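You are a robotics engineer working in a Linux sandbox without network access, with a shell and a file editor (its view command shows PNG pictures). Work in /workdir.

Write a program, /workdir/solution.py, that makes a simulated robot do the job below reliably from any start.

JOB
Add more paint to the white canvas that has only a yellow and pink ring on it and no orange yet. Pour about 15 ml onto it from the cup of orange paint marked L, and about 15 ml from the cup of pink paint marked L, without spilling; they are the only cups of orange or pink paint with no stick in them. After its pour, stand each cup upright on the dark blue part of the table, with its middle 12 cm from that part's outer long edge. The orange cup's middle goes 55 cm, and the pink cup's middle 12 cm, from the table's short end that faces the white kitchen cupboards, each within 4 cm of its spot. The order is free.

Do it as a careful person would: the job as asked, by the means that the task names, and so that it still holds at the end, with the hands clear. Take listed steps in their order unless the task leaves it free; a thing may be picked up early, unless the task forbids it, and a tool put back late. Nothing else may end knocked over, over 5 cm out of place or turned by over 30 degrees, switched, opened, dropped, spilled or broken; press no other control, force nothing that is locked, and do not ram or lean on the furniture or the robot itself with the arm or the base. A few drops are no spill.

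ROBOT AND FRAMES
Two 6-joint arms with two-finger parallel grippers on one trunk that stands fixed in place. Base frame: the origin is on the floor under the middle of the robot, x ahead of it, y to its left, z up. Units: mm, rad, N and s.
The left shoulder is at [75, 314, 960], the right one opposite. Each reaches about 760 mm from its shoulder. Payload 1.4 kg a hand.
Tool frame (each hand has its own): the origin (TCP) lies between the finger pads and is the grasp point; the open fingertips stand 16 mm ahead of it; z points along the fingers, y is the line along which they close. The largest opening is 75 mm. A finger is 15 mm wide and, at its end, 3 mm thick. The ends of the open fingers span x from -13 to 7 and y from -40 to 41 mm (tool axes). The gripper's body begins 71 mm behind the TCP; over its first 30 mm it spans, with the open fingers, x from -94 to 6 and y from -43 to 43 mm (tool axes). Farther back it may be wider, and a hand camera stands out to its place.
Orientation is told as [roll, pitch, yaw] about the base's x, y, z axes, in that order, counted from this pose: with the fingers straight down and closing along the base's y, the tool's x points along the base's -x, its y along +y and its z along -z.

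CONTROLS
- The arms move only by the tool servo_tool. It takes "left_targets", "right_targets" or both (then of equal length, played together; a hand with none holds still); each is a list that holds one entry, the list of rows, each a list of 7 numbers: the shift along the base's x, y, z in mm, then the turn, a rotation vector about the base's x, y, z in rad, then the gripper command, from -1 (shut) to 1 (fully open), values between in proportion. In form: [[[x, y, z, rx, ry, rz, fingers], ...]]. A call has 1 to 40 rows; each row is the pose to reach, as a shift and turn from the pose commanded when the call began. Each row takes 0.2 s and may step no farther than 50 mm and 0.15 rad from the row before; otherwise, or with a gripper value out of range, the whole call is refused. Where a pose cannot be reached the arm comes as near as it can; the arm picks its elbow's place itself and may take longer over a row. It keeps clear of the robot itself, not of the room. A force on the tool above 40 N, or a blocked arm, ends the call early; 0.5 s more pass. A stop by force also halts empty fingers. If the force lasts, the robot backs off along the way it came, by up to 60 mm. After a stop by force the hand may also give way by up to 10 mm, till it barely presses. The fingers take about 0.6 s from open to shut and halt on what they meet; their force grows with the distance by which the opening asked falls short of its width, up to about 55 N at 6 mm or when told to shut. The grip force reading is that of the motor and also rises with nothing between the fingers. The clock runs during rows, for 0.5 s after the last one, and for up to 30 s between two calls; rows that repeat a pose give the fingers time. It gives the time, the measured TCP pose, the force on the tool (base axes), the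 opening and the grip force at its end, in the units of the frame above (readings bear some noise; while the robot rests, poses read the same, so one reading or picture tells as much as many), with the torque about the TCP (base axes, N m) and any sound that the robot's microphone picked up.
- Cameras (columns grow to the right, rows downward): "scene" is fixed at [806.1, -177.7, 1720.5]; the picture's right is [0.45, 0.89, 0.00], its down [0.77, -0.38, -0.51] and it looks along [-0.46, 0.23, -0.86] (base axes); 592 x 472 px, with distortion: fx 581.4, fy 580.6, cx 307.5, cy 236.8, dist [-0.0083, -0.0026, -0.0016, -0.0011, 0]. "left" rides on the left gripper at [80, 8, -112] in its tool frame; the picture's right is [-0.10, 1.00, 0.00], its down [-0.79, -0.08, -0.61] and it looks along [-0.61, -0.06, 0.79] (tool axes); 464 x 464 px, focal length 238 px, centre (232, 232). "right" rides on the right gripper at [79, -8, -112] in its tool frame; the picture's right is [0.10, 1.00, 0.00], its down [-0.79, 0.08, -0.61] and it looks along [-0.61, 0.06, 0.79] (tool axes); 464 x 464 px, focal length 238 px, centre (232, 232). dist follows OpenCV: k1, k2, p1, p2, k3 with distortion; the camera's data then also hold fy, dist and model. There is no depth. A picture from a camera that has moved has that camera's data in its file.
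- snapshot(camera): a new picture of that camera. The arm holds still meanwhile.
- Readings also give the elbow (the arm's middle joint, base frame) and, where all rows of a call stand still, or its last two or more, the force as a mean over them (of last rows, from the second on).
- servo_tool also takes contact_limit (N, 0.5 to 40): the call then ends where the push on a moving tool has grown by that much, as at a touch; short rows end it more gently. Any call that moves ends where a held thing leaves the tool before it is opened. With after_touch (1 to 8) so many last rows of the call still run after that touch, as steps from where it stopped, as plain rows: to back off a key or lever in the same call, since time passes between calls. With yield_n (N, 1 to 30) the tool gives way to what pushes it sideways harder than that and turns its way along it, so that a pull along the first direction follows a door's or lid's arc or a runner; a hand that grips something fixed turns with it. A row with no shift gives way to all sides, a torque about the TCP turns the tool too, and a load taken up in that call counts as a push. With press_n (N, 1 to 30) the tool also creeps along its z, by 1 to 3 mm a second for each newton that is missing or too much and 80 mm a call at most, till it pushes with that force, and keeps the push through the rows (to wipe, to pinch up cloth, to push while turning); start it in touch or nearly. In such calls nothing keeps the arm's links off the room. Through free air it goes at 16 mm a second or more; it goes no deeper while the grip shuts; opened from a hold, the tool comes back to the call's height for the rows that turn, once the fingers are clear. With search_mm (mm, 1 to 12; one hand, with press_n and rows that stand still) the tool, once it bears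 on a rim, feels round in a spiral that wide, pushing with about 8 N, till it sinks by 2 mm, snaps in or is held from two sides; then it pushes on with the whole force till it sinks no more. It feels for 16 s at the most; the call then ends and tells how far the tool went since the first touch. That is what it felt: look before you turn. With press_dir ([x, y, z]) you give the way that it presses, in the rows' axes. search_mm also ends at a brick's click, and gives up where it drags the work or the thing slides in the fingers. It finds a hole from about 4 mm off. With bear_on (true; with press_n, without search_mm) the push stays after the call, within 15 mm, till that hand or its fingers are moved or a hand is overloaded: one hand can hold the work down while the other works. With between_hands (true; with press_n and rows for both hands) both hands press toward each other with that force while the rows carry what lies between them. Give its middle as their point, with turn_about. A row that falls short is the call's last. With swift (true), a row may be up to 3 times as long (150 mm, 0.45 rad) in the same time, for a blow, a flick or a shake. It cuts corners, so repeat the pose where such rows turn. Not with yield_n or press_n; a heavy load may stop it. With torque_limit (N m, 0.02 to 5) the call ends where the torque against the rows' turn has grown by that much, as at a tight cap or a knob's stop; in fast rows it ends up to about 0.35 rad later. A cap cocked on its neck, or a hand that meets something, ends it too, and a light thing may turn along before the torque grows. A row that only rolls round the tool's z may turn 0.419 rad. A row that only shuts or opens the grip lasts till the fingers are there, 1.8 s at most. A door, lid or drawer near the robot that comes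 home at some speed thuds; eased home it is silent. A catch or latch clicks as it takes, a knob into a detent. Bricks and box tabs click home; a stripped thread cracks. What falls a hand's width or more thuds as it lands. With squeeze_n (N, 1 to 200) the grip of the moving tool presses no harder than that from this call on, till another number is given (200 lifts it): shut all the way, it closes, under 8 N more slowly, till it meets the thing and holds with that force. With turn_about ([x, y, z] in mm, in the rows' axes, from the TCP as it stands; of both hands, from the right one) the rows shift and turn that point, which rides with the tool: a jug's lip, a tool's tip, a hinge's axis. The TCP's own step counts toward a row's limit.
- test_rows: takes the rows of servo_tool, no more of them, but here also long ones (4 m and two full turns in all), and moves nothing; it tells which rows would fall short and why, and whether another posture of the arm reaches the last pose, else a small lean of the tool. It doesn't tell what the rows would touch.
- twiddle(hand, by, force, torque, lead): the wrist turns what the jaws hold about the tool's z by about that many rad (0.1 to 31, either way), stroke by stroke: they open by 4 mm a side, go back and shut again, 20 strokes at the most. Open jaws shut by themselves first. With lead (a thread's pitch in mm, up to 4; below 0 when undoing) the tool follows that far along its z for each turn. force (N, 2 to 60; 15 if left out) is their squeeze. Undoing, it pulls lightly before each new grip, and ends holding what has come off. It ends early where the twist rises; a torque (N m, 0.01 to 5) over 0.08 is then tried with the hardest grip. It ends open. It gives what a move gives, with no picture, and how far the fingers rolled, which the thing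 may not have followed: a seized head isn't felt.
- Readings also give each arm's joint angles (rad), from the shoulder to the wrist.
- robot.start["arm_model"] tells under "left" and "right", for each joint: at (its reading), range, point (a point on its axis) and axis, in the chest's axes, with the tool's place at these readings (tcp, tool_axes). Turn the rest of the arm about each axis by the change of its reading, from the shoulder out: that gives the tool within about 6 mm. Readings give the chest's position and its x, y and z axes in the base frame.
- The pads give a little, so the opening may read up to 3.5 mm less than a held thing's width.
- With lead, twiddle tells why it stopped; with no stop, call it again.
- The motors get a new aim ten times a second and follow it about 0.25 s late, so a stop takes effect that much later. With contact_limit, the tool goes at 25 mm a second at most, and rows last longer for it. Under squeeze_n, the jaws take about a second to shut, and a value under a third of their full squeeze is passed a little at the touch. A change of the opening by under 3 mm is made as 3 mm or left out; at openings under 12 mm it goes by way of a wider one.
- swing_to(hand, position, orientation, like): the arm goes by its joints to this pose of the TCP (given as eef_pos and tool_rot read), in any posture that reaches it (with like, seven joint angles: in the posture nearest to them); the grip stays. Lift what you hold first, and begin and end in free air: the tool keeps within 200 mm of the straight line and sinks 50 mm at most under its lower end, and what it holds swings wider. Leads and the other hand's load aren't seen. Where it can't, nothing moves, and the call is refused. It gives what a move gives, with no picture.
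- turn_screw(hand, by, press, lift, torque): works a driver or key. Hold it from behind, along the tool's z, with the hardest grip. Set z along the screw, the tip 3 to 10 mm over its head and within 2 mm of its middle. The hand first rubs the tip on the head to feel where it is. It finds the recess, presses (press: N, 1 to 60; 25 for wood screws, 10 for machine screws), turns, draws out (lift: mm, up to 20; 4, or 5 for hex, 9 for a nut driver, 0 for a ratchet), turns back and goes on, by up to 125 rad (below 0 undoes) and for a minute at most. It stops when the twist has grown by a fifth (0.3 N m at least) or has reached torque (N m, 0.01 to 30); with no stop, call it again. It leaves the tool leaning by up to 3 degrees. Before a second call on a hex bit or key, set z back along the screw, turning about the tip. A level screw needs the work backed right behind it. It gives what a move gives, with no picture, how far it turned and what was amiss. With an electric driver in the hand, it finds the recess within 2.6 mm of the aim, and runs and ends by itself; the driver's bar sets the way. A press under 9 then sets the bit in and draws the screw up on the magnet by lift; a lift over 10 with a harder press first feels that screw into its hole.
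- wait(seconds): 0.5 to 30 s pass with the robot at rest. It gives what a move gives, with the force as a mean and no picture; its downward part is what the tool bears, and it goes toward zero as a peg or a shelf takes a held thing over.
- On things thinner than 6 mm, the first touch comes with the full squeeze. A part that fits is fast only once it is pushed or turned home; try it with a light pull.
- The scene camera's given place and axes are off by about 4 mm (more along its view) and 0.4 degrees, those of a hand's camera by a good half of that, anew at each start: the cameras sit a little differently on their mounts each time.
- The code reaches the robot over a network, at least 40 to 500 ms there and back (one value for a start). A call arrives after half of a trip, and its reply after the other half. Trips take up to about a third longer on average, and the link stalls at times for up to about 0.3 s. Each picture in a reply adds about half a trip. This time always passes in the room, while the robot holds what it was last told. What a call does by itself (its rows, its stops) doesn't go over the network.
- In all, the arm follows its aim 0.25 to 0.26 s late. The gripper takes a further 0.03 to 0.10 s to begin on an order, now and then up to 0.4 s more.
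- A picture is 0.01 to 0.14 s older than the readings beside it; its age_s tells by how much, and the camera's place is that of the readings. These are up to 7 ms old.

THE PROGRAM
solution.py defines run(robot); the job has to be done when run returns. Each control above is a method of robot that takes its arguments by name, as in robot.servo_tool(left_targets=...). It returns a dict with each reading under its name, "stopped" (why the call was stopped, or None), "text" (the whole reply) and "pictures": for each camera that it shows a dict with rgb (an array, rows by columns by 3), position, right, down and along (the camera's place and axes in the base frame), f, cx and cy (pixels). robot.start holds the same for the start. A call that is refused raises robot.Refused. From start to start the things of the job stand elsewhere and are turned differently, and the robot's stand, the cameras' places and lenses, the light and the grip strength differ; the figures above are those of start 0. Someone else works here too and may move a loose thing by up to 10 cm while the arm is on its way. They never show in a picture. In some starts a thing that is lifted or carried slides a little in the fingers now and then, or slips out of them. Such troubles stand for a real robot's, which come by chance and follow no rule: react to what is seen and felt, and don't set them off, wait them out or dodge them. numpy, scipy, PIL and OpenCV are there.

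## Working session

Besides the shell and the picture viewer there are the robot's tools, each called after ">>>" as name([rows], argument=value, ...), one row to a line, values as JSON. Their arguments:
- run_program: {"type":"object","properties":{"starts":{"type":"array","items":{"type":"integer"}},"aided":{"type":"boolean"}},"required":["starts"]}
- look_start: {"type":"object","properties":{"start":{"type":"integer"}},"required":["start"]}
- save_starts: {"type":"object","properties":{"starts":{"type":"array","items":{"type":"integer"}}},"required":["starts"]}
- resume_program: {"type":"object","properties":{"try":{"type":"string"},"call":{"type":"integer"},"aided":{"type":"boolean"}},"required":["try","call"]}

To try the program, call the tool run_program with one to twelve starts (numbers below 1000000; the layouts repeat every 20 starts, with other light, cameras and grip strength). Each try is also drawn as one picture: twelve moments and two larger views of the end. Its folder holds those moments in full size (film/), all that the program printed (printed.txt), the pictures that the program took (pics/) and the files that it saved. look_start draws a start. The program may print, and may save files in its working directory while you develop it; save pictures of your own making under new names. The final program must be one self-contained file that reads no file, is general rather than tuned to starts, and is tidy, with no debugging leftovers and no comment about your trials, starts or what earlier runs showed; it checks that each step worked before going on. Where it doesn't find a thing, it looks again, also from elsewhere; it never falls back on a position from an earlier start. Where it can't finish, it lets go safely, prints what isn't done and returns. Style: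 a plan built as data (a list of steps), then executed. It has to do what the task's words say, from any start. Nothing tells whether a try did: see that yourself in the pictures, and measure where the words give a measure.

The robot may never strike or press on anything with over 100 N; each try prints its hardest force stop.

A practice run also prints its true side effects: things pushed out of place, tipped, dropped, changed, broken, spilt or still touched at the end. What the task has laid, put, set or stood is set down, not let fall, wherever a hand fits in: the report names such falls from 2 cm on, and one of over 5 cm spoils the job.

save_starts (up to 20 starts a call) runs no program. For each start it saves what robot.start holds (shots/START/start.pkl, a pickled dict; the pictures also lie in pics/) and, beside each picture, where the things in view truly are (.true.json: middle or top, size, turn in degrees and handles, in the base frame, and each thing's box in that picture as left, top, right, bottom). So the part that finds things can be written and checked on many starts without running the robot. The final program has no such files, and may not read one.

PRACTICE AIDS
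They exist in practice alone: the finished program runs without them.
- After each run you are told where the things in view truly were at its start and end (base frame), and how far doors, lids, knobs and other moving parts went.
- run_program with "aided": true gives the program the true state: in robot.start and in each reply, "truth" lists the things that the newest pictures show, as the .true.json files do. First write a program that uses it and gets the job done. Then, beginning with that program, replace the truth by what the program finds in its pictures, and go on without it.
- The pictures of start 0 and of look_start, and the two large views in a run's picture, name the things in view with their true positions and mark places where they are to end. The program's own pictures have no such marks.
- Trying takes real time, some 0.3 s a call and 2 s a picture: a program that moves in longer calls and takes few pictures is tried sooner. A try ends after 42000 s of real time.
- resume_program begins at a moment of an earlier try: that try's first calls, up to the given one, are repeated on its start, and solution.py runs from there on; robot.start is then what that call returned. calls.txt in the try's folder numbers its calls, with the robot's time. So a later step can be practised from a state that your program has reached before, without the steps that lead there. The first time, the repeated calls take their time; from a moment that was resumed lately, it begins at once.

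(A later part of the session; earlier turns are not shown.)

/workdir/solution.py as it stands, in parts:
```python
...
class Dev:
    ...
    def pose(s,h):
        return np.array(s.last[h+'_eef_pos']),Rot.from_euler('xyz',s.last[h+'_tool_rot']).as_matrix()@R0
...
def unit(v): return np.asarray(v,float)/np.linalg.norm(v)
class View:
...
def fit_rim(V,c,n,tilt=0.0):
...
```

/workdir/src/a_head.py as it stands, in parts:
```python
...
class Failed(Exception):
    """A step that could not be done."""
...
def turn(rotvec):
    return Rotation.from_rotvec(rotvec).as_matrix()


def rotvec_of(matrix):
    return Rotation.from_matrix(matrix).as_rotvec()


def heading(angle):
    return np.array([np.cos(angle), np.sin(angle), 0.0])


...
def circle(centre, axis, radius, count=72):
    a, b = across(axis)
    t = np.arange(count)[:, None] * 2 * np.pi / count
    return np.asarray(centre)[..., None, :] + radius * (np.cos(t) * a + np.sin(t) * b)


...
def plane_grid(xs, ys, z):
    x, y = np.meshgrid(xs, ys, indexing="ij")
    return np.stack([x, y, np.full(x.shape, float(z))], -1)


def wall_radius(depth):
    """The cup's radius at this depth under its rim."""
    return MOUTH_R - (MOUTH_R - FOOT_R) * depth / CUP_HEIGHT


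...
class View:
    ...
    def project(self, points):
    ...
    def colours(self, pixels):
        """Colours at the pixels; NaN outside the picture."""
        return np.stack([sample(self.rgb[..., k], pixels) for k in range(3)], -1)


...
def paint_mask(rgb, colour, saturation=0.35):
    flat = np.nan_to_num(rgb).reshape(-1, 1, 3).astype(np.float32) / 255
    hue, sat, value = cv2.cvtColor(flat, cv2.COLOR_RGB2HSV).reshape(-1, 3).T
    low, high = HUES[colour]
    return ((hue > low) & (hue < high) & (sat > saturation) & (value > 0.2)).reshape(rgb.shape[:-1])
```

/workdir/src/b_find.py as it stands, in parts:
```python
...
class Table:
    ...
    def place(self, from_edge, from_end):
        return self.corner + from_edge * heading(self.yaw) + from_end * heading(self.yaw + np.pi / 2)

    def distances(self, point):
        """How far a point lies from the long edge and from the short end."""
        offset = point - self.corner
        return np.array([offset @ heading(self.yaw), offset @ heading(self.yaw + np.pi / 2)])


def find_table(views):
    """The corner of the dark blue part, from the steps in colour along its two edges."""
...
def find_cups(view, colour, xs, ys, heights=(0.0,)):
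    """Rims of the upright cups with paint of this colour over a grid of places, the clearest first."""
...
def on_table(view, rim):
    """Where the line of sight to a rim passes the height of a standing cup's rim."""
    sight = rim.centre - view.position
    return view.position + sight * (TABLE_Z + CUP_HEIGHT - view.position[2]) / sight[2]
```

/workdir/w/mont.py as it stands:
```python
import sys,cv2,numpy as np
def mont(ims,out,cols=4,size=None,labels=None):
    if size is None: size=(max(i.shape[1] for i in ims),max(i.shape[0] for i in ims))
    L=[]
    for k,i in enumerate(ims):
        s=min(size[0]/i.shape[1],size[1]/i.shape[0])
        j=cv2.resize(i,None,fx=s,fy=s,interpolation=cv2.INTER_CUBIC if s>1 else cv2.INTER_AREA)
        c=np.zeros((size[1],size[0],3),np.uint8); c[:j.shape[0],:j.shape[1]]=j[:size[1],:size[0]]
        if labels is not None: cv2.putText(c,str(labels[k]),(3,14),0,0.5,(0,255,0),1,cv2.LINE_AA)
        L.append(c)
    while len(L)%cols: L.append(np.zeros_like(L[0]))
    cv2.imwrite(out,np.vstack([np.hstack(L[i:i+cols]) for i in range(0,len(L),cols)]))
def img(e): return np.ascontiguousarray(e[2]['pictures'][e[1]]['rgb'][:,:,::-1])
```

```bash
cd /workdir; cat > src/d_hand.py <<'E'


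# ---------------------------------------------------------------- moving a hand

TOOL_DOWN = np.diag([-1.0, 1.0, -1.0])


@dataclass
class Pose:
    position: np.ndarray
    rotation: np.ndarray

    def shifted(self, shift):
        return Pose(self.position + shift, self.rotation)


def reaching(yaw, lean_degrees):
    """The tool's axes with the fingers leaning from straight down toward this heading."""
    return turn(yaw * UP) @ turn([0, -np.radians(lean_degrees), 0]) @ TOOL_DOWN


class Hand:
    def __init__(self, robot, side):
        self.robot, self.side = robot, side
        self.outward = 1.0 if side == "left" else -1.0
        self.pivot = np.array(robot.start["arm_model"][side]["point"][0]) * [1, 1, 0]
        self.fingers = 1.0
        self.note(robot.start)
        eye = np.array(robot.start["pictures"][side]["position"])
        self.eye = self.pose.rotation.T @ (eye - self.pose.position)

    def note(self, reply):
        rotation = Rotation.from_euler("xyz", reply[self.side + "_tool_rot"]).as_matrix() @ TOOL_DOWN
        self.pose = Pose(np.array(reply[self.side + "_eef_pos"], float), rotation)
        self.width = reply[self.side + "_width"]

    def bearing(self, point):
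        return np.arctan2(point[1] - self.pivot[1], point[0] - self.pivot[0])

    def radius(self, point):
        return np.linalg.norm((point - self.pivot)[:2])

    def look(self):
        return View(self.robot.snapshot(camera=self.side)["pictures"][self.side])

    def wait(self, seconds):
        self.note(self.robot.wait(seconds=seconds))

    def play(self, poses, **options):
        """Sends one row for each pose, counted from where the tool is."""
        rows = [[*(pose.position - self.pose.position), *rotvec_of(pose.rotation @ self.pose.rotation.T),
                 self.fingers] for pose in poses]
        reply = self.robot.servo_tool(**{self.side + "_targets": [np.array(rows).tolist()]}, **options)
        self.note(reply)
        if reply["stopped"]:
            raise Failed(f"the {self.side} arm was stopped ({reply['stopped']})")

    def move(self, *waypoints, speed=150.0, turn_rate=0.5, within=25.0):
        """Goes through the waypoints and makes up for what friction leaves short of the last."""
        goal = waypoints[-1]
        for _ in range(3):
            last, poses = self.pose, []
            for waypoint in waypoints:
                shift, spin = waypoint.position - last.position, rotvec_of(waypoint.rotation @ last.rotation.T)
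                count = int(np.ceil(5 * max(np.linalg.norm(shift) / speed, np.linalg.norm(spin) / turn_rate, 0.01)))
                poses += [Pose(last.position + shift * k / count, turn(spin * k / count) @ last.rotation)
                          for k in range(1, count + 1)]
                last = waypoint
            for first in range(0, len(poses), 39):
                part = poses[first:first + 39]
                self.play(part + part[-1:])
            miss = np.linalg.norm(self.pose.position - goal.position)
            if miss < within:
                return
            waypoints = [goal]
        if miss > 25:
            raise Failed(f"the {self.side} arm stays {miss:.0f} mm short of its aim")

    def grip(self, fingers, **options):
        self.fingers = fingers
        self.play([self.pose] * 4, **options)

    def with_eye_at(self, place, yaw, lean_degrees):
        rotation = reaching(yaw, lean_degrees)
        return Pose(place - rotation @ self.eye, rotation)

    def rise(self, height=TABLE_Z + 170):
        """The pose straight above the present one, clear of the cups."""
        return self.pose.shifted(max(height - self.pose.position[2], 0.0) * UP)

    def rest(self):
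        """Draws the arm up and back, out of the scene camera's way."""
        yaw = self.outward * 0.25
        self.move(self.rise(), Pose(self.pivot + 240 * heading(yaw) + (TABLE_Z + 270) * UP, reaching(yaw, 25)))
E
cat > w/lab_common.py <<'E'


# ======== lab
import pickle
np.set_printoptions(precision=1,suppress=True,linewidth=160)
class Spy:
    def __init__(s,r):
        s.r=r; s.start=r.start; s.Refused=r.Refused; s.last=r.start; s.log=[]; s.tag=''; s.extra={}; s.moves=[]
    def snapshot(s,camera):
        r=s.r.snapshot(camera=camera)
        s.log.append((s.tag,camera,r,{k:v for k,v in s.last.items() if k not in('pictures','text','arm_model')})); return r
    def _n(s,r):
        s.last=r; s.moves.append((s.tag,{k:v for k,v in r.items() if k not in('pictures','truth')})); return r
    def servo_tool(s,**k): return s._n(s.r.servo_tool(**k))
    def wait(s,**k): return s._n(s.r.wait(**k))
    def test_rows(s,**k): return s.r.test_rows(**k)
    def save(s):
        pickle.dump(s.log,open('log.pkl','wb')); pickle.dump((s.extra,s.moves),open('extra.pkl','wb'))
def things(r):
    t=r.get('truth',[])
    return t['things'] if isinstance(t,dict) else t
def near(r,p):
    c=[t for t in things(r) if t['name']=='paint cup' and 'centre' in t]
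    return min(c,key=lambda t:np.linalg.norm(np.array(t['centre'])-p)) if c else None
E
cat > w/lab1.py <<'E'
PSI=np.radians(30)
def tipped(hand,hold,lip,bearing,tilt):
    c,a=hold; f=unit(np.cross([0,1,0],a)); f*=np.sign(f[2]); l=f*np.cos(PSI)+np.cross(a,f)*np.sin(PSI)*hand.outward
    t=np.radians(tilt); aw=np.sin(t)*heading(bearing)+np.cos(t)*UP; lw=np.cos(t)*heading(bearing)-np.sin(t)*UP
    R=np.array([lw,np.cross(aw,lw),aw]).T@np.array([l,np.cross(a,l),a])
    return Pose(lip+max(0,70*np.cos(t)-9*np.sin(t))*UP-R@(c+31*l),R)
def run(robot):
    S=Spy(robot)
    try: lab(S)
    finally: S.save()
def lab(S):
    H={'orange':Hand(S,'left'),'pink':Hand(S,'right')}
    for h in H.values(): h.rest()
    S.tag='survey'; V=View(S.snapshot('scene')['pictures']['scene']); H['orange'].look(); H['pink'].look()
    sc,T=find_table([V]); print('table',round(sc,2),T.corner,np.degrees(T.yaw))
    for col,h in H.items():
        R=find_cups(V,col,np.arange(200,800,2.),np.arange(-480,600,2.)); c=min((on_table(V,r) for r in R),key=lambda p:p[0])
        for k in range(4):
            y=h.bearing(c); f=heading(y); lean=30 if h.radius(c)<560 else 38
            h.move(h.rise(),h.with_eye_at(c-115*f+145*UP,y,lean)); S.tag=col+' look'; W=h.look()
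            R=find_cups(W,col,c[0]+np.arange(-130,130,2.),c[1]+np.arange(-130,130,2.),(-10,0,10))
            rim=fit_rim(W,min(R,key=lambda r:np.linalg.norm(r.centre-c)),0.2); d=np.linalg.norm((rim.centre-c)[:2])
            print(col,'rim',rim.centre,np.degrees(rim.axis[:2]),round(rim.support,2),'d',round(d),len(R)); c=rim.centre
            if d<25: break
        S.extra[col+' rim']=(rim.centre,rim.axis)
        n=rim.axis; fix=turn(np.cross(UP,n)); Rg=fix@reaching(y,50); f=fix@f
        h.move(Pose(c-25*f+45*n,Rg)); S.tag=col+' pre'; h.look()
        h.move(Pose(c-35*f+10*n,Rg),Pose(c-35*f-21*n,Rg),speed=70,within=3); S.tag=col+' low'; h.look()
        h.move(Pose(c-4*f-21*n,Rg),speed=50,within=3); S.tag=col+' at'; h.look()
        ct=h.pose.rotation.T@(c-h.pose.position); at=h.pose.rotation.T@n; print('hold',ct,np.degrees(at[1]))
        ct[1]=0; at[1]=0; hold=(ct,unit(at))
        h.grip(-1,squeeze_n=8); w0=h.width; S.tag=col+' shut'; h.look()
        h.move(h.pose.shifted(55*UP),speed=60); S.tag=col+' lift'; h.look(); print('w',w0,h.width,near(S.log[-1][2],c)['tilt'])
        pp=c*[1,1,0]+TABLE_Z*UP
        if h.radius(pp)>540: pp=pp-(h.radius(pp)-540)*heading(y)
        if T.distances(pp)[1]<110: pp[1]+=110-T.distances(pp)[1]
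        lip=pp+45*UP; b0=y+h.outward*PSI; b1=y+h.outward*np.radians(95)
        path=lambda ts:[tipped(h,hold,lip,b0+(b1-b0)*min(t/50,1),t) for t in ts]
        if col=='orange':
            p=path([120])[0]; p=p.shifted([300,0,0]); print(S.test_rows(left_targets=[[[*(p.position-h.pose.position).tolist(),*rotvec_of(p.rotation@h.pose.rotation.T).tolist(),-1]]]))
        h.move(*path(range(0,51,10)),speed=100,turn_rate=0.35)
        h.move(*path([60,70]),turn_rate=0.2);  h.move(*path([80,90,100,108]),turn_rate=0.05); h.wait(25)
        S.tag=col+' dump'; h.look(); t=near(S.log[-1][2],lip); print('dump',t['tilt'],h.width)
        h.move(*path([100,90,80,70,60,50]),turn_rate=0.4); h.wait(2); h.move(*path([40,30,20,10,0]),speed=100)
        g=T.place(120,120 if col=='pink' else 550); g=g+CUP_HEIGHT*UP
        Rp=reaching(h.bearing(g),50); Rp=turn(np.cross(Rp@hold[1],UP))@Rp; P=Pose(g-Rp@hold[0],Rp)
        h.move(P.shifted(150*UP)); h.wait(10); S.tag=col+' puddle'; S.snapshot('scene'); S.extra[col+' pp']=pp
        h.move(P.shifted(20*UP)); h.move(P.shifted(-3*UP),speed=25,within=3); S.tag=col+' down'; h.look(); print('down',near(S.log[-1][2],g)['foot_top_z'],h.width)
        h.grip(1); f=heading(h.bearing(g)); h.move(h.pose.shifted(-35*f+5*UP),speed=50); h.rest()
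    S.tag='end'; S.snapshot('scene')
E
cat > w/build.sh <<'E'
#!/bin/bash
cd /workdir; cat src/*.py "$@" > solution.py
E
chmod +x w/build.sh; w/build.sh w/lab_common.py w/lab1.py; python3 -c "import solution"
```

```text
(no output)
```

>>> run_program(starts=[1,2,3], aided=true)

```text
start 1: the program ran to its end; ended at 213 s after 71 calls; force stops 0; side effects: spilled 52 ml or g; something was spilt; picture: runs/008_start1/film.png
truly, at the start (base frame, mm): paint cup middle [506.0, 137.0, 835.0], turned 155.0 degrees; ring patterned canvas middle [454.0, -39.0, 809.0], turned 91.0 degrees; paint cup middle [492.0, -241.0, 835.0], turned -146.0 degrees; paint cup middle [728.0, -263.0, 837.0], turned -90.0 degrees; yellow-tipped cup-a stirring stick middle [735.0, -248.0, 856.0], turned -114.0 degrees; paint cup middle [721.0, 203.0, 837.0], turned -90.0 degrees; paint cup middle [720.0, -177.0, 837.0], turned -90.0 degrees; orange-tipped cup-a stirring stick middle [725.0, -161.0, 856.0], turned -108.0 degrees; paint cup middle [723.0, 136.0, 837.0], turned -90.0 degrees; paint cup middle [756.0, 458.0, 837.0], turned -90.0 degrees; paint cup middle [747.0, 530.0, 837.0], turned -90.0 degrees; orange-tipped cup-p stirring stick middle [760.0, 537.0, 854.0], turned -150.0 degrees
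truly, at the end (base frame, mm): paint cup middle [407.0, 169.0, 835.0], turned 157.0 degrees; ring patterned canvas middle [454.0, -39.0, 809.0], turned 91.0 degrees; pouring table top [746.0, 234.0, 800.0], turned -90.0 degrees; paint cup middle [404.0, -252.0, 835.0], turned -148.0 degrees
ame': 'paint cup', 'centre': [501.0, 137.0, 876.0], 'size': [62.0, 61.0, 70.0], 'yaw': 155.0, 'tilt': 1, 'foot_top_z': [840.0, 912.0]}, {'name': 'ring patterned canvas', 'centre': [454.0, -39.0, 809.0], 'size': [203.0, 254.0, 17.0], 'yaw': 91.0, 'tilt': 0, 'foot_top_z': [800.0, 819.0]}, {'name': 'pouring table', 'top': [746.0, 234.0, 800.0], 'size': [1220.0, 922.0], 'yaw': -90.0}, {'name': 'paint cup', 'centre': [492.0, -241.0, 835.0], 'size': [62.0, 61.0, 70.0], 'yaw': -146.0, 'tilt': 0, 'foot_top_z': [800.0, 870.0]}, {'name': 'pink-tipped cup-g stirring stick', 'centre': [708.0, 139.0, 854.0], 'size': [112.0, 9.0, 2.0], 'yaw': -12.0, 'tilt': 122, 'foot_top_z': [806.0, 902.0]}, {'name': 'paint cup', 'centre': [723.0, 136.0, 837.0], 'size': [62.0, 61.0, 70.0], 'yaw': -90.0, 'tilt': 0, 'foot_top_z': [802.0, 872.0]}, {'name': 'paint cup', 'centre': [721.0, 203.0, 837.0], 'size': [62.0, 61.0, 70.0], 'yaw': -90.0, 'tilt': 0, 'foot_top_z': [802.0, 872.0]}, {'name': 'orange-tipped cup-g stirring stick', 'centre': [734.0, 273.0, 856.0], 'size': [112.0, 9.0, 2.0], 'yaw': 99.0, 'tilt': 119, 'foot_top_z': [806.0, 905.0]}, {'name': 'paint cup', 'centre': [732.0, 0.0, 837.0], 'size': [62.0, 61.0, 70.0], 'yaw': -90.0, 'tilt': 0, 'foot_top_z': [802.0, 872.0]}, {'name': 'paint cup', 'centre': [731.0, 289.0, 837.0], 'size': [62.0, 61.0, 70.0], 'yaw': -90.0, 'tilt': 0, 'foot_top_z': [802.0, 872.0]}, {'name': 'yellow-tipped cup-l stirring stick', 'centre': [744.0, 8.0, 854.0], 'size': [112.0, 9.0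, 2.0], 'yaw': -147.0, 'tilt': 122, 'foot_top_z': [806.0, 903.0]}, {'name': 'paper cup', 'centre': [814.0, 109.0, 831.0], 'size': [56.0, 53.0, 57.0], 'yaw': -75.0, 'tilt': 0, 'foot_top_z': [802.0, 859.0]}, {'name': 'paper cup', 'centre': [814.0, 266.0, 831.0], 'size': [56.0, 53.0, 57.0], 'yaw': -82.0, 'tilt': 0, 'foot_top_z': [802.0, 859.0]}, {'name': 'paper cup', 'centre': [822.0, 34.0, 831.0], 'size': [56.0, 53.0, 57.0], 'yaw': -85.0, 'tilt': 0, 'foot_top_z': [802.0, 859.0]}, {'name': 'orange-tipped cup-a stirring stick', 'centre': [725.0, -161.0, 856.0], 'size': [112.0, 9.0, 2.0], 'yaw': -108.0, 'tilt': 119, 'foot_top_z': [806.0, 905.0]}, {'name': 'paper cup', 'centre': [824.0, 338.0, 831.0], 'size': [56.0, 53.0, 57.0], 'yaw': -58.0, 'tilt': 0, 'foot_top_z': [802.0, 859.0]}], 'pictures': {}}
dump 106 53.5
down [802.0, 877.0] 51.0
pink rim [ 493.3 -243.8  871.3] [-0.9  0.8] 1.0 d 6 1
hold [-17.8   0.2 -10.7] 0.05131732517691889
w 51.8 51.8 2
dump 109 51.8
down [799.0, 874.0] 51.8

start 2: the program crashed; ended at 126 s after 42 calls; force stops 0; side effects: spilled 24 ml or g; something was spilt; picture: runs/008_start2/film.png
truly, at the start (base frame, mm): paint cup middle [579.0, 236.0, 835.0], turned -9.0 degrees; ring patterned canvas middle [471.0, 40.0, 808.0], turned -101.0 degrees; pouring table top [796.0, 284.0, 800.0], turned -90.0 degrees; paint cup middle [580.0, -195.0, 835.0], turned 34.0 degrees; pink-tipped cup-g stirring stick middle [758.0, 189.0, 854.0], turned -12.0 degrees; paint cup middle [771.0, 253.0, 837.0], turned -90.0 degrees; orange-tipped cup-g stirring stick middle [784.0, 323.0, 856.0], turned 99.0 degrees; paint cup middle [781.0, 339.0, 837.0], turned -90.0 degrees; paint cup middle [773.0, 186.0, 837.0], turned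 -90.0 degrees; paint cup middle [778.0, 441.0, 837.0], turned -90.0 degrees; paint cup middle [770.0, -127.0, 837.0], turned -90.0 degrees; pink-tipped cup-p stirring stick middle [790.0, 428.0, 856.0], turned 132.0 degrees; orange-tipped cup-a stirring stick middle [775.0, -111.0, 856.0], turned -108.0 degrees; yellow-tipped cup-p stirring stick middle [794.0, 499.0, 854.0], turned 36.0 degrees
truly, at the end (base frame, mm): paint cup middle [452.0, 232.0, 835.0], turned -12.0 degrees; ring patterned canvas middle [471.0, 40.0, 808.0], turned -101.0 degrees; pouring table top [796.0, 284.0, 800.0], turned -90.0 degrees; paint cup middle [580.0, -195.0, 835.0], turned 34.0 degrees; paint cup middle [782.0, 50.0, 837.0], turned -90.0 degrees; yellow-tipped cup-l stirring stick middle [794.0, 58.0, 854.0], turned -147.0 degrees; pink-tipped cup-g stirring stick middle [758.0, 189.0, 854.0], turned -12.0 degrees; orange-tipped cup-a stirring stick middle [775.0, -111.0, 856.0], turned -108.0 degrees; paint cup middle [773.0, 186.0, 837.0], turned -90.0 degrees; paint cup middle [770.0, -127.0, 837.0], turned -90.0 degrees; paint cup middle [771.0, 253.0, 837.0], turned -90.0 degrees; yellow-tipped cup-a stirring stick middle [785.0, -198.0, 856.0], turned -114.0 degrees; paper cup middle [872.0, 84.0, 831.0], turned -85.0 degrees; paint cup middle [778.0, -213.0, 837.0], turned -90.0 degrees; paper cup middle [864.0, 159.0, 831.0], turned -75.0 degrees; paper cup middle [875.0, -63.0, 831.0], turned -90.0 degrees
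-195.0, 835.0], 'size': [62.0, 61.0, 70.0], 'yaw': 34.0, 'tilt': 0, 'foot_top_z': [800.0, 870.0]}, {'name': 'pink-tipped cup-g stirring stick', 'centre': [758.0, 189.0, 854.0], 'size': [112.0, 9.0, 2.0], 'yaw': -12.0, 'tilt': 122, 'foot_top_z': [806.0, 902.0]}, {'name': 'paint cup', 'centre': [771.0, 253.0, 837.0], 'size': [62.0, 61.0, 70.0], 'yaw': -90.0, 'tilt': 0, 'foot_top_z': [802.0, 872.0]}, {'name': 'paint cup', 'centre': [773.0, 186.0, 837.0], 'size': [62.0, 61.0, 70.0], 'yaw': -90.0, 'tilt': 0, 'foot_top_z': [802.0, 872.0]}, {'name': 'orange-tipped cup-g stirring stick', 'centre': [784.0, 323.0, 856.0], 'size': [112.0, 9.0, 2.0], 'yaw': 99.0, 'tilt': 119, 'foot_top_z': [806.0, 905.0]}, {'name': 'paint cup', 'centre': [781.0, 339.0, 837.0], 'size': [62.0, 61.0, 70.0], 'yaw': -90.0, 'tilt': 0, 'foot_top_z': [802.0, 872.0]}, {'name': 'paint cup', 'centre': [782.0, 50.0, 837.0], 'size': [62.0, 61.0, 70.0], 'yaw': -90.0, 'tilt': 0, 'foot_top_z': [802.0, 872.0]}, {'name': 'yellow-tipped cup-l stirring stick', 'centre': [794.0, 58.0, 854.0], 'size': [112.0, 9.0, 2.0], 'yaw': -147.0, 'tilt': 122, 'foot_top_z': [806.0, 903.0]}, {'name': 'pink-tipped cup-p stirring stick', 'centre': [790.0, 428.0, 856.0], 'size': [112.0, 9.0, 2.0], 'yaw': 132.0, 'tilt': 119, 'foot_top_z': [806.0, 905.0]}, {'name': 'paint cup', 'centre': [778.0, 441.0, 837.0], 'size': [62.0, 61.0, 70.0], 'yaw': -90.0, 'tilt': 0, 'foot_top_z': [802.0, 872.0]}, {'name': 'paper cup', 'centre': [864.0, 159.0, 831.0], 'size': [56.0, 53.0, 57.0], 'yaw': -75.0, 'tilt': 0, 'foot_top_z': [802.0, 859.0]}, {'name': 'paper cup', 'centre': [864.0, 316.0, 831.0], 'size': [56.0, 53.0, 57.0], 'yaw': -82.0, 'tilt': 0, 'foot_top_z': [802.0, 859.0]}, {'name': 'paper cup', 'centre': [872.0, 84.0, 831.0], 'size': [56.0, 53.0,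 57.0], 'yaw': -85.0, 'tilt': 0, 'foot_top_z': [802.0, 859.0]}], 'pictures': {}}
dump 107 50.6
down [798.0, 877.0] 50.6
Traceback (most recent call last):
  File "solution.py", line 461, in run
    try: lab(S)
         ~~~^^^
  File "solution.py", line 474, in lab
    rim=fit_rim(W,min(R,key=lambda r:np.linalg.norm(r.centre-c)),0.2); d=np.linalg.norm((rim.centre-c)[:2])
                  ~~~^^^^^^^^^^^^^^^^^^^^^^^^^^^^^^^^^^^^^^^^^^^
ValueError: min() iterable argument is empty

start 3: the program ran to its end; ended at 224 s after 71 calls; force stops 0; side effects: spilled 54 ml or g; something was spilt; picture: runs/008_start3/film.png
truly, at the start (base frame, mm): paint cup middle [531.0, 330.0, 835.0], turned -165.0 degrees; ring patterned canvas middle [454.0, -49.0, 808.0], turned 97.0 degrees; paint cup middle [588.0, -278.0, 835.0], turned 177.0 degrees; paint cup middle [772.0, -278.0, 837.0], turned -90.0 degrees; pink-tipped cup-a stirring stick middle [786.0, -275.0, 854.0], turned -168.0 degrees; paint cup middle [778.0, -213.0, 837.0], turned -90.0 degrees; yellow-tipped cup-a stirring stick middle [785.0, -198.0, 856.0], turned -114.0 degrees; paint cup middle [770.0, -127.0, 837.0], turned -90.0 degrees; orange-tipped cup-a stirring stick middle [775.0, -111.0, 856.0], turned -108.0 degrees
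truly, at the end (base frame, mm): paint cup middle [460.0, 220.0, 835.0], turned 168.0 degrees; ring patterned canvas middle [454.0, -49.0, 808.0], turned 97.0 degrees; pouring table top [796.0, 284.0, 800.0], turned -90.0 degrees; paint cup middle [455.0, -210.0, 835.0], turned -170.0 degrees
879.0], 'size': [62.0, 61.0, 70.0], 'yaw': -173.0, 'tilt': 3, 'foot_top_z': [841.0, 916.0]}, {'name': 'ring patterned canvas', 'centre': [454.0, -49.0, 808.0], 'size': [203.0, 254.0, 17.0], 'yaw': 97.0, 'tilt': 0, 'foot_top_z': [800.0, 817.0]}, {'name': 'paint cup', 'centre': [588.0, -278.0, 835.0], 'size': [62.0, 61.0, 70.0], 'yaw': 177.0, 'tilt': 0, 'foot_top_z': [800.0, 870.0]}, {'name': 'paint cup', 'centre': [771.0, 253.0, 837.0], 'size': [62.0, 61.0, 70.0], 'yaw': -90.0, 'tilt': 0, 'foot_top_z': [802.0, 872.0]}, {'name': 'orange-tipped cup-g stirring stick', 'centre': [784.0, 323.0, 856.0], 'size': [112.0, 9.0, 2.0], 'yaw': 99.0, 'tilt': 119, 'foot_top_z': [806.0, 905.0]}, {'name': 'paint cup', 'centre': [781.0, 339.0, 837.0], 'size': [62.0, 61.0, 70.0], 'yaw': -90.0, 'tilt': 0, 'foot_top_z': [802.0, 872.0]}, {'name': 'pink-tipped cup-g stirring stick', 'centre': [758.0, 189.0, 854.0], 'size': [112.0, 9.0, 2.0], 'yaw': -12.0, 'tilt': 122, 'foot_top_z': [806.0, 902.0]}, {'name': 'paint cup', 'centre': [778.0, 441.0, 837.0], 'size': [62.0, 61.0, 70.0], 'yaw': -90.0, 'tilt': 0, 'foot_top_z': [802.0, 872.0]}, {'name': 'paint cup', 'centre': [773.0, 186.0, 837.0], 'size': [62.0, 61.0, 70.0], 'yaw': -90.0, 'tilt': 0, 'foot_top_z': [802.0, 872.0]}, {'name': 'yellow-tipped cup-p stirring stick', 'centre': [794.0, 499.0, 854.0], 'size': [112.0, 9.0, 2.0], 'yaw': 36.0, 'tilt': 122, 'foot_top_z': [806.0, 902.0]}, {'name': 'paint cup', 'centre': [806.0, 508.0, 837.0], 'size': [62.0, 61.0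, 70.0], 'yaw': -90.0, 'tilt': 0, 'foot_top_z': [802.0, 872.0]}, {'name': 'paper cup', 'centre': [874.0, 388.0, 831.0], 'size': [56.0, 53.0, 57.0], 'yaw': -58.0, 'tilt': 0, 'foot_top_z': [802.0, 859.0]}, {'name': 'paint cup', 'centre': [782.0, 50.0, 837.0], 'size': [62.0, 61.0, 70.0], 'yaw': -90.0, 'tilt': 0, 'foot_top_z': [802.0, 872.0]}, {'name': 'yellow-tipped cup-l stirring stick', 'centre': [794.0, 58.0, 854.0], 'size': [112.0, 9.0, 2.0], 'yaw': -147.0, 'tilt': 122, 'foot_top_z': [806.0, 903.0]}, {'name': 'paper cup', 'centre': [864.0, 159.0, 831.0], 'size': [56.0, 53.0, 57.0], 'yaw': -75.0, 'tilt': 0, 'foot_top_z': [802.0, 859.0]}, {'name': 'paint cup', 'centre': [797.0, 580.0, 837.0], 'size': [62.0, 61.0, 70.0], 'yaw': -90.0, 'tilt': 0, 'foot_top_z': [802.0, 872.0]}], 'pictures': {}}
dump 105 49.8
down [801.0, 876.0] 49.8
pink rim [ 591.1 -278.9  879.4] [-3.7  1.8] 1.0 d 6 1
hold [-20.    0.2  -9.8] -0.25778230259646395
w 49.8 49.8 2
dump 107 49.6
down [798.0, 876.0] 49.3
```

```bash
cd /workdir; for s in 1 2 3; do cut -c1-420 runs/008_start$s/printed.txt; done; python3 - <<'E'
import sys; sys.path.insert(0,'w')
from mont import *
import pickle
ims=[];lab=[]
for s in (1,2,3):
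    L=pickle.load(open(f'runs/008_start{s}/log.pkl','rb'))
    for e in L:
        if e[0].split()[-1] in('look','pre','puddle') or (e[0]=='survey' and e[1]=='scene'): ims.append(img(e)); lab.append(f'{s} {e[0]}')
mont(ims,'w/a.png',5,(400,360),lab)
E
```

```text
table 0.85 [ 285.3 -373.5  800. ] 0.5
orange rim [501.6 140.9 864. ] [ 2.7 -0.6] 1.0 d 4 1
hold [-20.3  -0.2 -10.5] -0.022338235402745647
w 53.8 53.5 1
{'stopped': None, 'text': "left hand would fall short: row 1 (row 1: the arm can't take that pose from this posture; short by 183.0 mm and 1.326 rad; no clear posture reaches the last pose from here)", 'left hand would fall short': "row 1 (row 1: the arm can't take that pose from this posture; short by 183.0 mm and 1.326 rad; no clear posture reaches the last pose from here)", 'truth': [{'name': 'paint cup', 'centre'
dump 106 53.5
down [802.0, 877.0] 51.0
pink rim [ 493.3 -243.8  871.3] [-0.9  0.8] 1.0 d 6 1
hold [-17.8   0.2 -10.7] 0.05131732517691889
w 51.8 51.8 2
dump 109 51.8
down [799.0, 874.0] 51.8
table 0.67 [ 342. -324.  800.] 0.0
orange rim [585.1 230.3 873.8] [-3.   0.9] 1.0 d 1 1
hold [-16.   -0.5  -9.6] -0.06189947006879731
w 50.2 50.6 2
{'stopped': None, 'text': 'left hand would fall short: row 1 (row 1: the arm is stretched; short by 209.0 mm and 1.553 rad; no clear posture reaches the last pose from here)', 'left hand would fall short': 'row 1 (row 1: the arm is stretched; short by 209.0 mm and 1.553 rad; no clear posture reaches the last pose from here)', 'truth': [{'name': 'paint cup', 'centre': [575.0, 233.0, 874.0], 'size': [62.0, 61.0, 70.0],
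dump 107 50.6
down [798.0, 877.0] 50.6
Traceback (most recent call last):
  File "solution.py", line 461, in run
    try: lab(S)
         ~~~^^^
  File "solution.py", line 474, in lab
    rim=fit_rim(W,min(R,key=lambda r:np.linalg.norm(r.centre-c)),0.2); d=np.linalg.norm((rim.centre-c)[:2])
                  ~~~^^^^^^^^^^^^^^^^^^^^^^^^^^^^^^^^^^^^^^^^^^^
ValueError: min() iterable argument is empty
table 0.57 [ 340.9 -333.   800. ] 0.5
orange rim [532.6 322.5 865. ] [-0.8  2.7] 0.92 d 5 1
hold [-19.5  -0.1 -10.5] -0.06291600968846671
w 49.8 49.8 3
{'stopped': None, 'text': 'left hand would fall short: row 1 (row 1: the arm is stretched; short by 170.0 mm and 1.222 rad; no clear posture reaches the last pose from here)', 'left hand would fall short': 'row 1 (row 1: the arm is stretched; short by 170.0 mm and 1.222 rad; no clear posture reaches the last pose from here)', 'truth': [{'name': 'paint cup', 'centre': [531.0, 323.0, 879.0], 'size': [62.0, 61.0, 70.0],
dump 105 49.8
down [801.0, 876.0] 49.8
pink rim [ 591.1 -278.9  879.4] [-3.7  1.8] 1.0 d 6 1
hold [-20.    0.2  -9.8] -0.25778230259646395
w 49.8 49.8 2
dump 107 49.6
down [798.0, 876.0] 49.3
```

View /workdir/w/a.png

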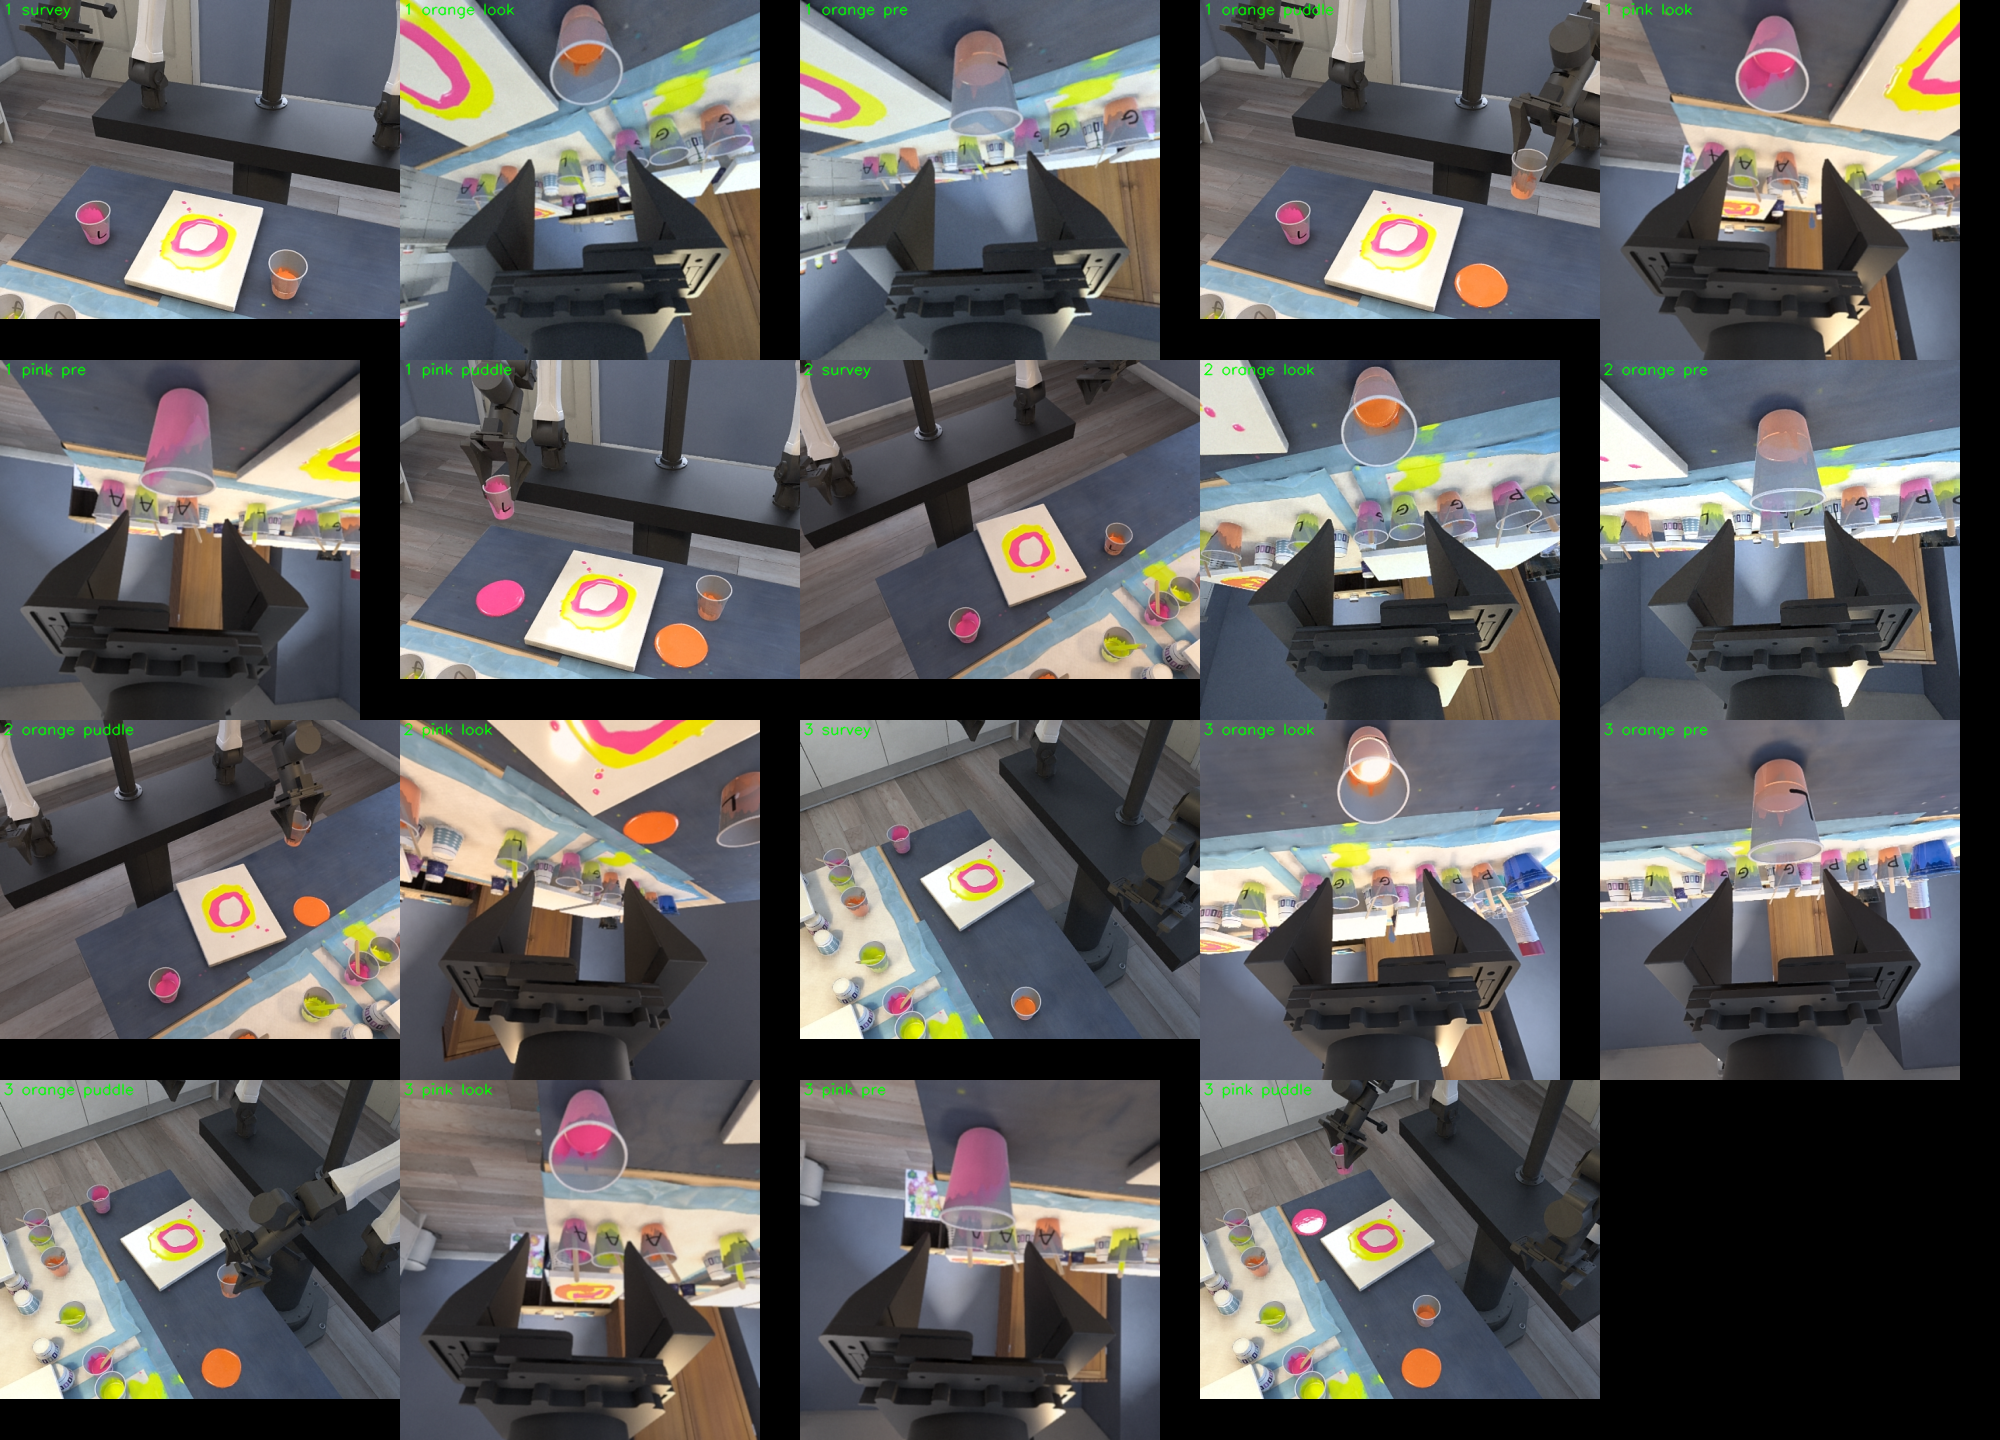

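```bash
cd /workdir; cat > w/ld.py <<'E'
import sys,pickle,json,glob; sys.path.insert(0,'/workdir/w')
from mont import mont,img
exec(''.join(open(f).read() for f in sorted(glob.glob('/workdir/src/*.py'))))
np.set_printoptions(precision=1,suppress=True,linewidth=170)
def load(r): return pickle.load(open(f'/workdir/runs/{r}/log.pkl','rb')),pickle.load(open(f'/workdir/runs/{r}/extra.pkl','rb'))
def vw(e): return View(e[2]['pictures'][e[1]])
def get(L,tag,cam=None): return [e for e in L if e[0]==tag and (cam is None or e[1]==cam)]
def things(r):
    t=r.get('truth',[])
    return t['things'] if isinstance(t,dict) else t
def puddle(V,pp,col):
    g=plane_grid(pp[0]+np.arange(-90,90,.5),pp[1]+np.arange(-90,90,.5),802); rgb=np.nan_to_num(V.colours(V.project(g)))
    m=paint_mask(rgb,col,0.45); n,lb,st,_=cv2.connectedComponentsWithStats(m.astype(np.uint8))
    if n<2: return 0,rgb
    k=1+st[1:,4].argmax(); hull=cv2.convexHull(np.argwhere(lb==k)[:,::-1].astype(np.int32)); c=hull[:,0].mean(0); M=cv2.moments(hull); c=np.array([M['m10'],M['m01']])/M['m00']
    r0=np.sqrt(M['m00']/np.pi); R=(rgb[...,0]/255)**1.0; rs=[]
    rr=np.arange(r0-14,r0+14,.25)
    for t in np.arange(0,2*np.pi,np.pi/36):
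        p=map_coordinates(R,[c[1]+rr*np.sin(t),c[0]+rr*np.cos(t)],order=1); lo,hi=p[-12:].mean(),p[:20].mean()
        rs.append(rr[0]+0.25*np.clip((p-lo)/(hi-lo),0,1).sum() if hi-lo>0.3 else np.nan)
    rs=np.array(rs)/2; rs[np.abs(rs-np.nanmedian(rs))>5]=np.nan
    return np.pi*np.nanmean(rs**2),rgb
E
cat > w/t11.py <<'E'
from ld import *
ims=[];lab=[]
for r in sys.argv[1:]:
    L,(X,M)=load(r)
    for col in ('orange','pink'):
        if col+' pp' not in X: continue
        A,rgb=puddle(vw(get(L,col+' puddle')[0]),X[col+' pp'],col)
        A2=puddle(vw(get(L,'pink puddle')[0]),X[col+' pp'],col)[0] if get(L,'pink puddle') else 0
        print(r,col,round(A),round(A2))
        e=get(L,col+' look')[-1]; V=vw(e); c,n=X[col+' rim']; u=V.project(c-30*n)
        x0,y0=int(u[0]-70),max(0,int(u[1]-70)); im=cv2.resize(img(e)[y0:y0+140,x0:x0+140],None,fx=4,fy=4,interpolation=cv2.INTER_CUBIC)
        for d in (45,50,55,69):
            for p in (V.project(circle(c-d*n,n,wall_radius(d),24))-[x0,y0]+.5)*4-.5: cv2.circle(im,tuple(int(round(q)) for q in p),1,(0,255,0) if d!=50 else (255,255,0),-1)
        ims.append(im); lab.append(r+col)
mont(ims,'/workdir/w/a.png',3,None,lab)
E
cd w; python3 t11.py 008_start1 008_start2 008_start3
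```

```text
008_start1 orange 6997 7043
008_start1 pink 7310 7310
008_start2 orange 6777 0
008_start3 orange 6844 6870
008_start3 pink 8229 8229
```

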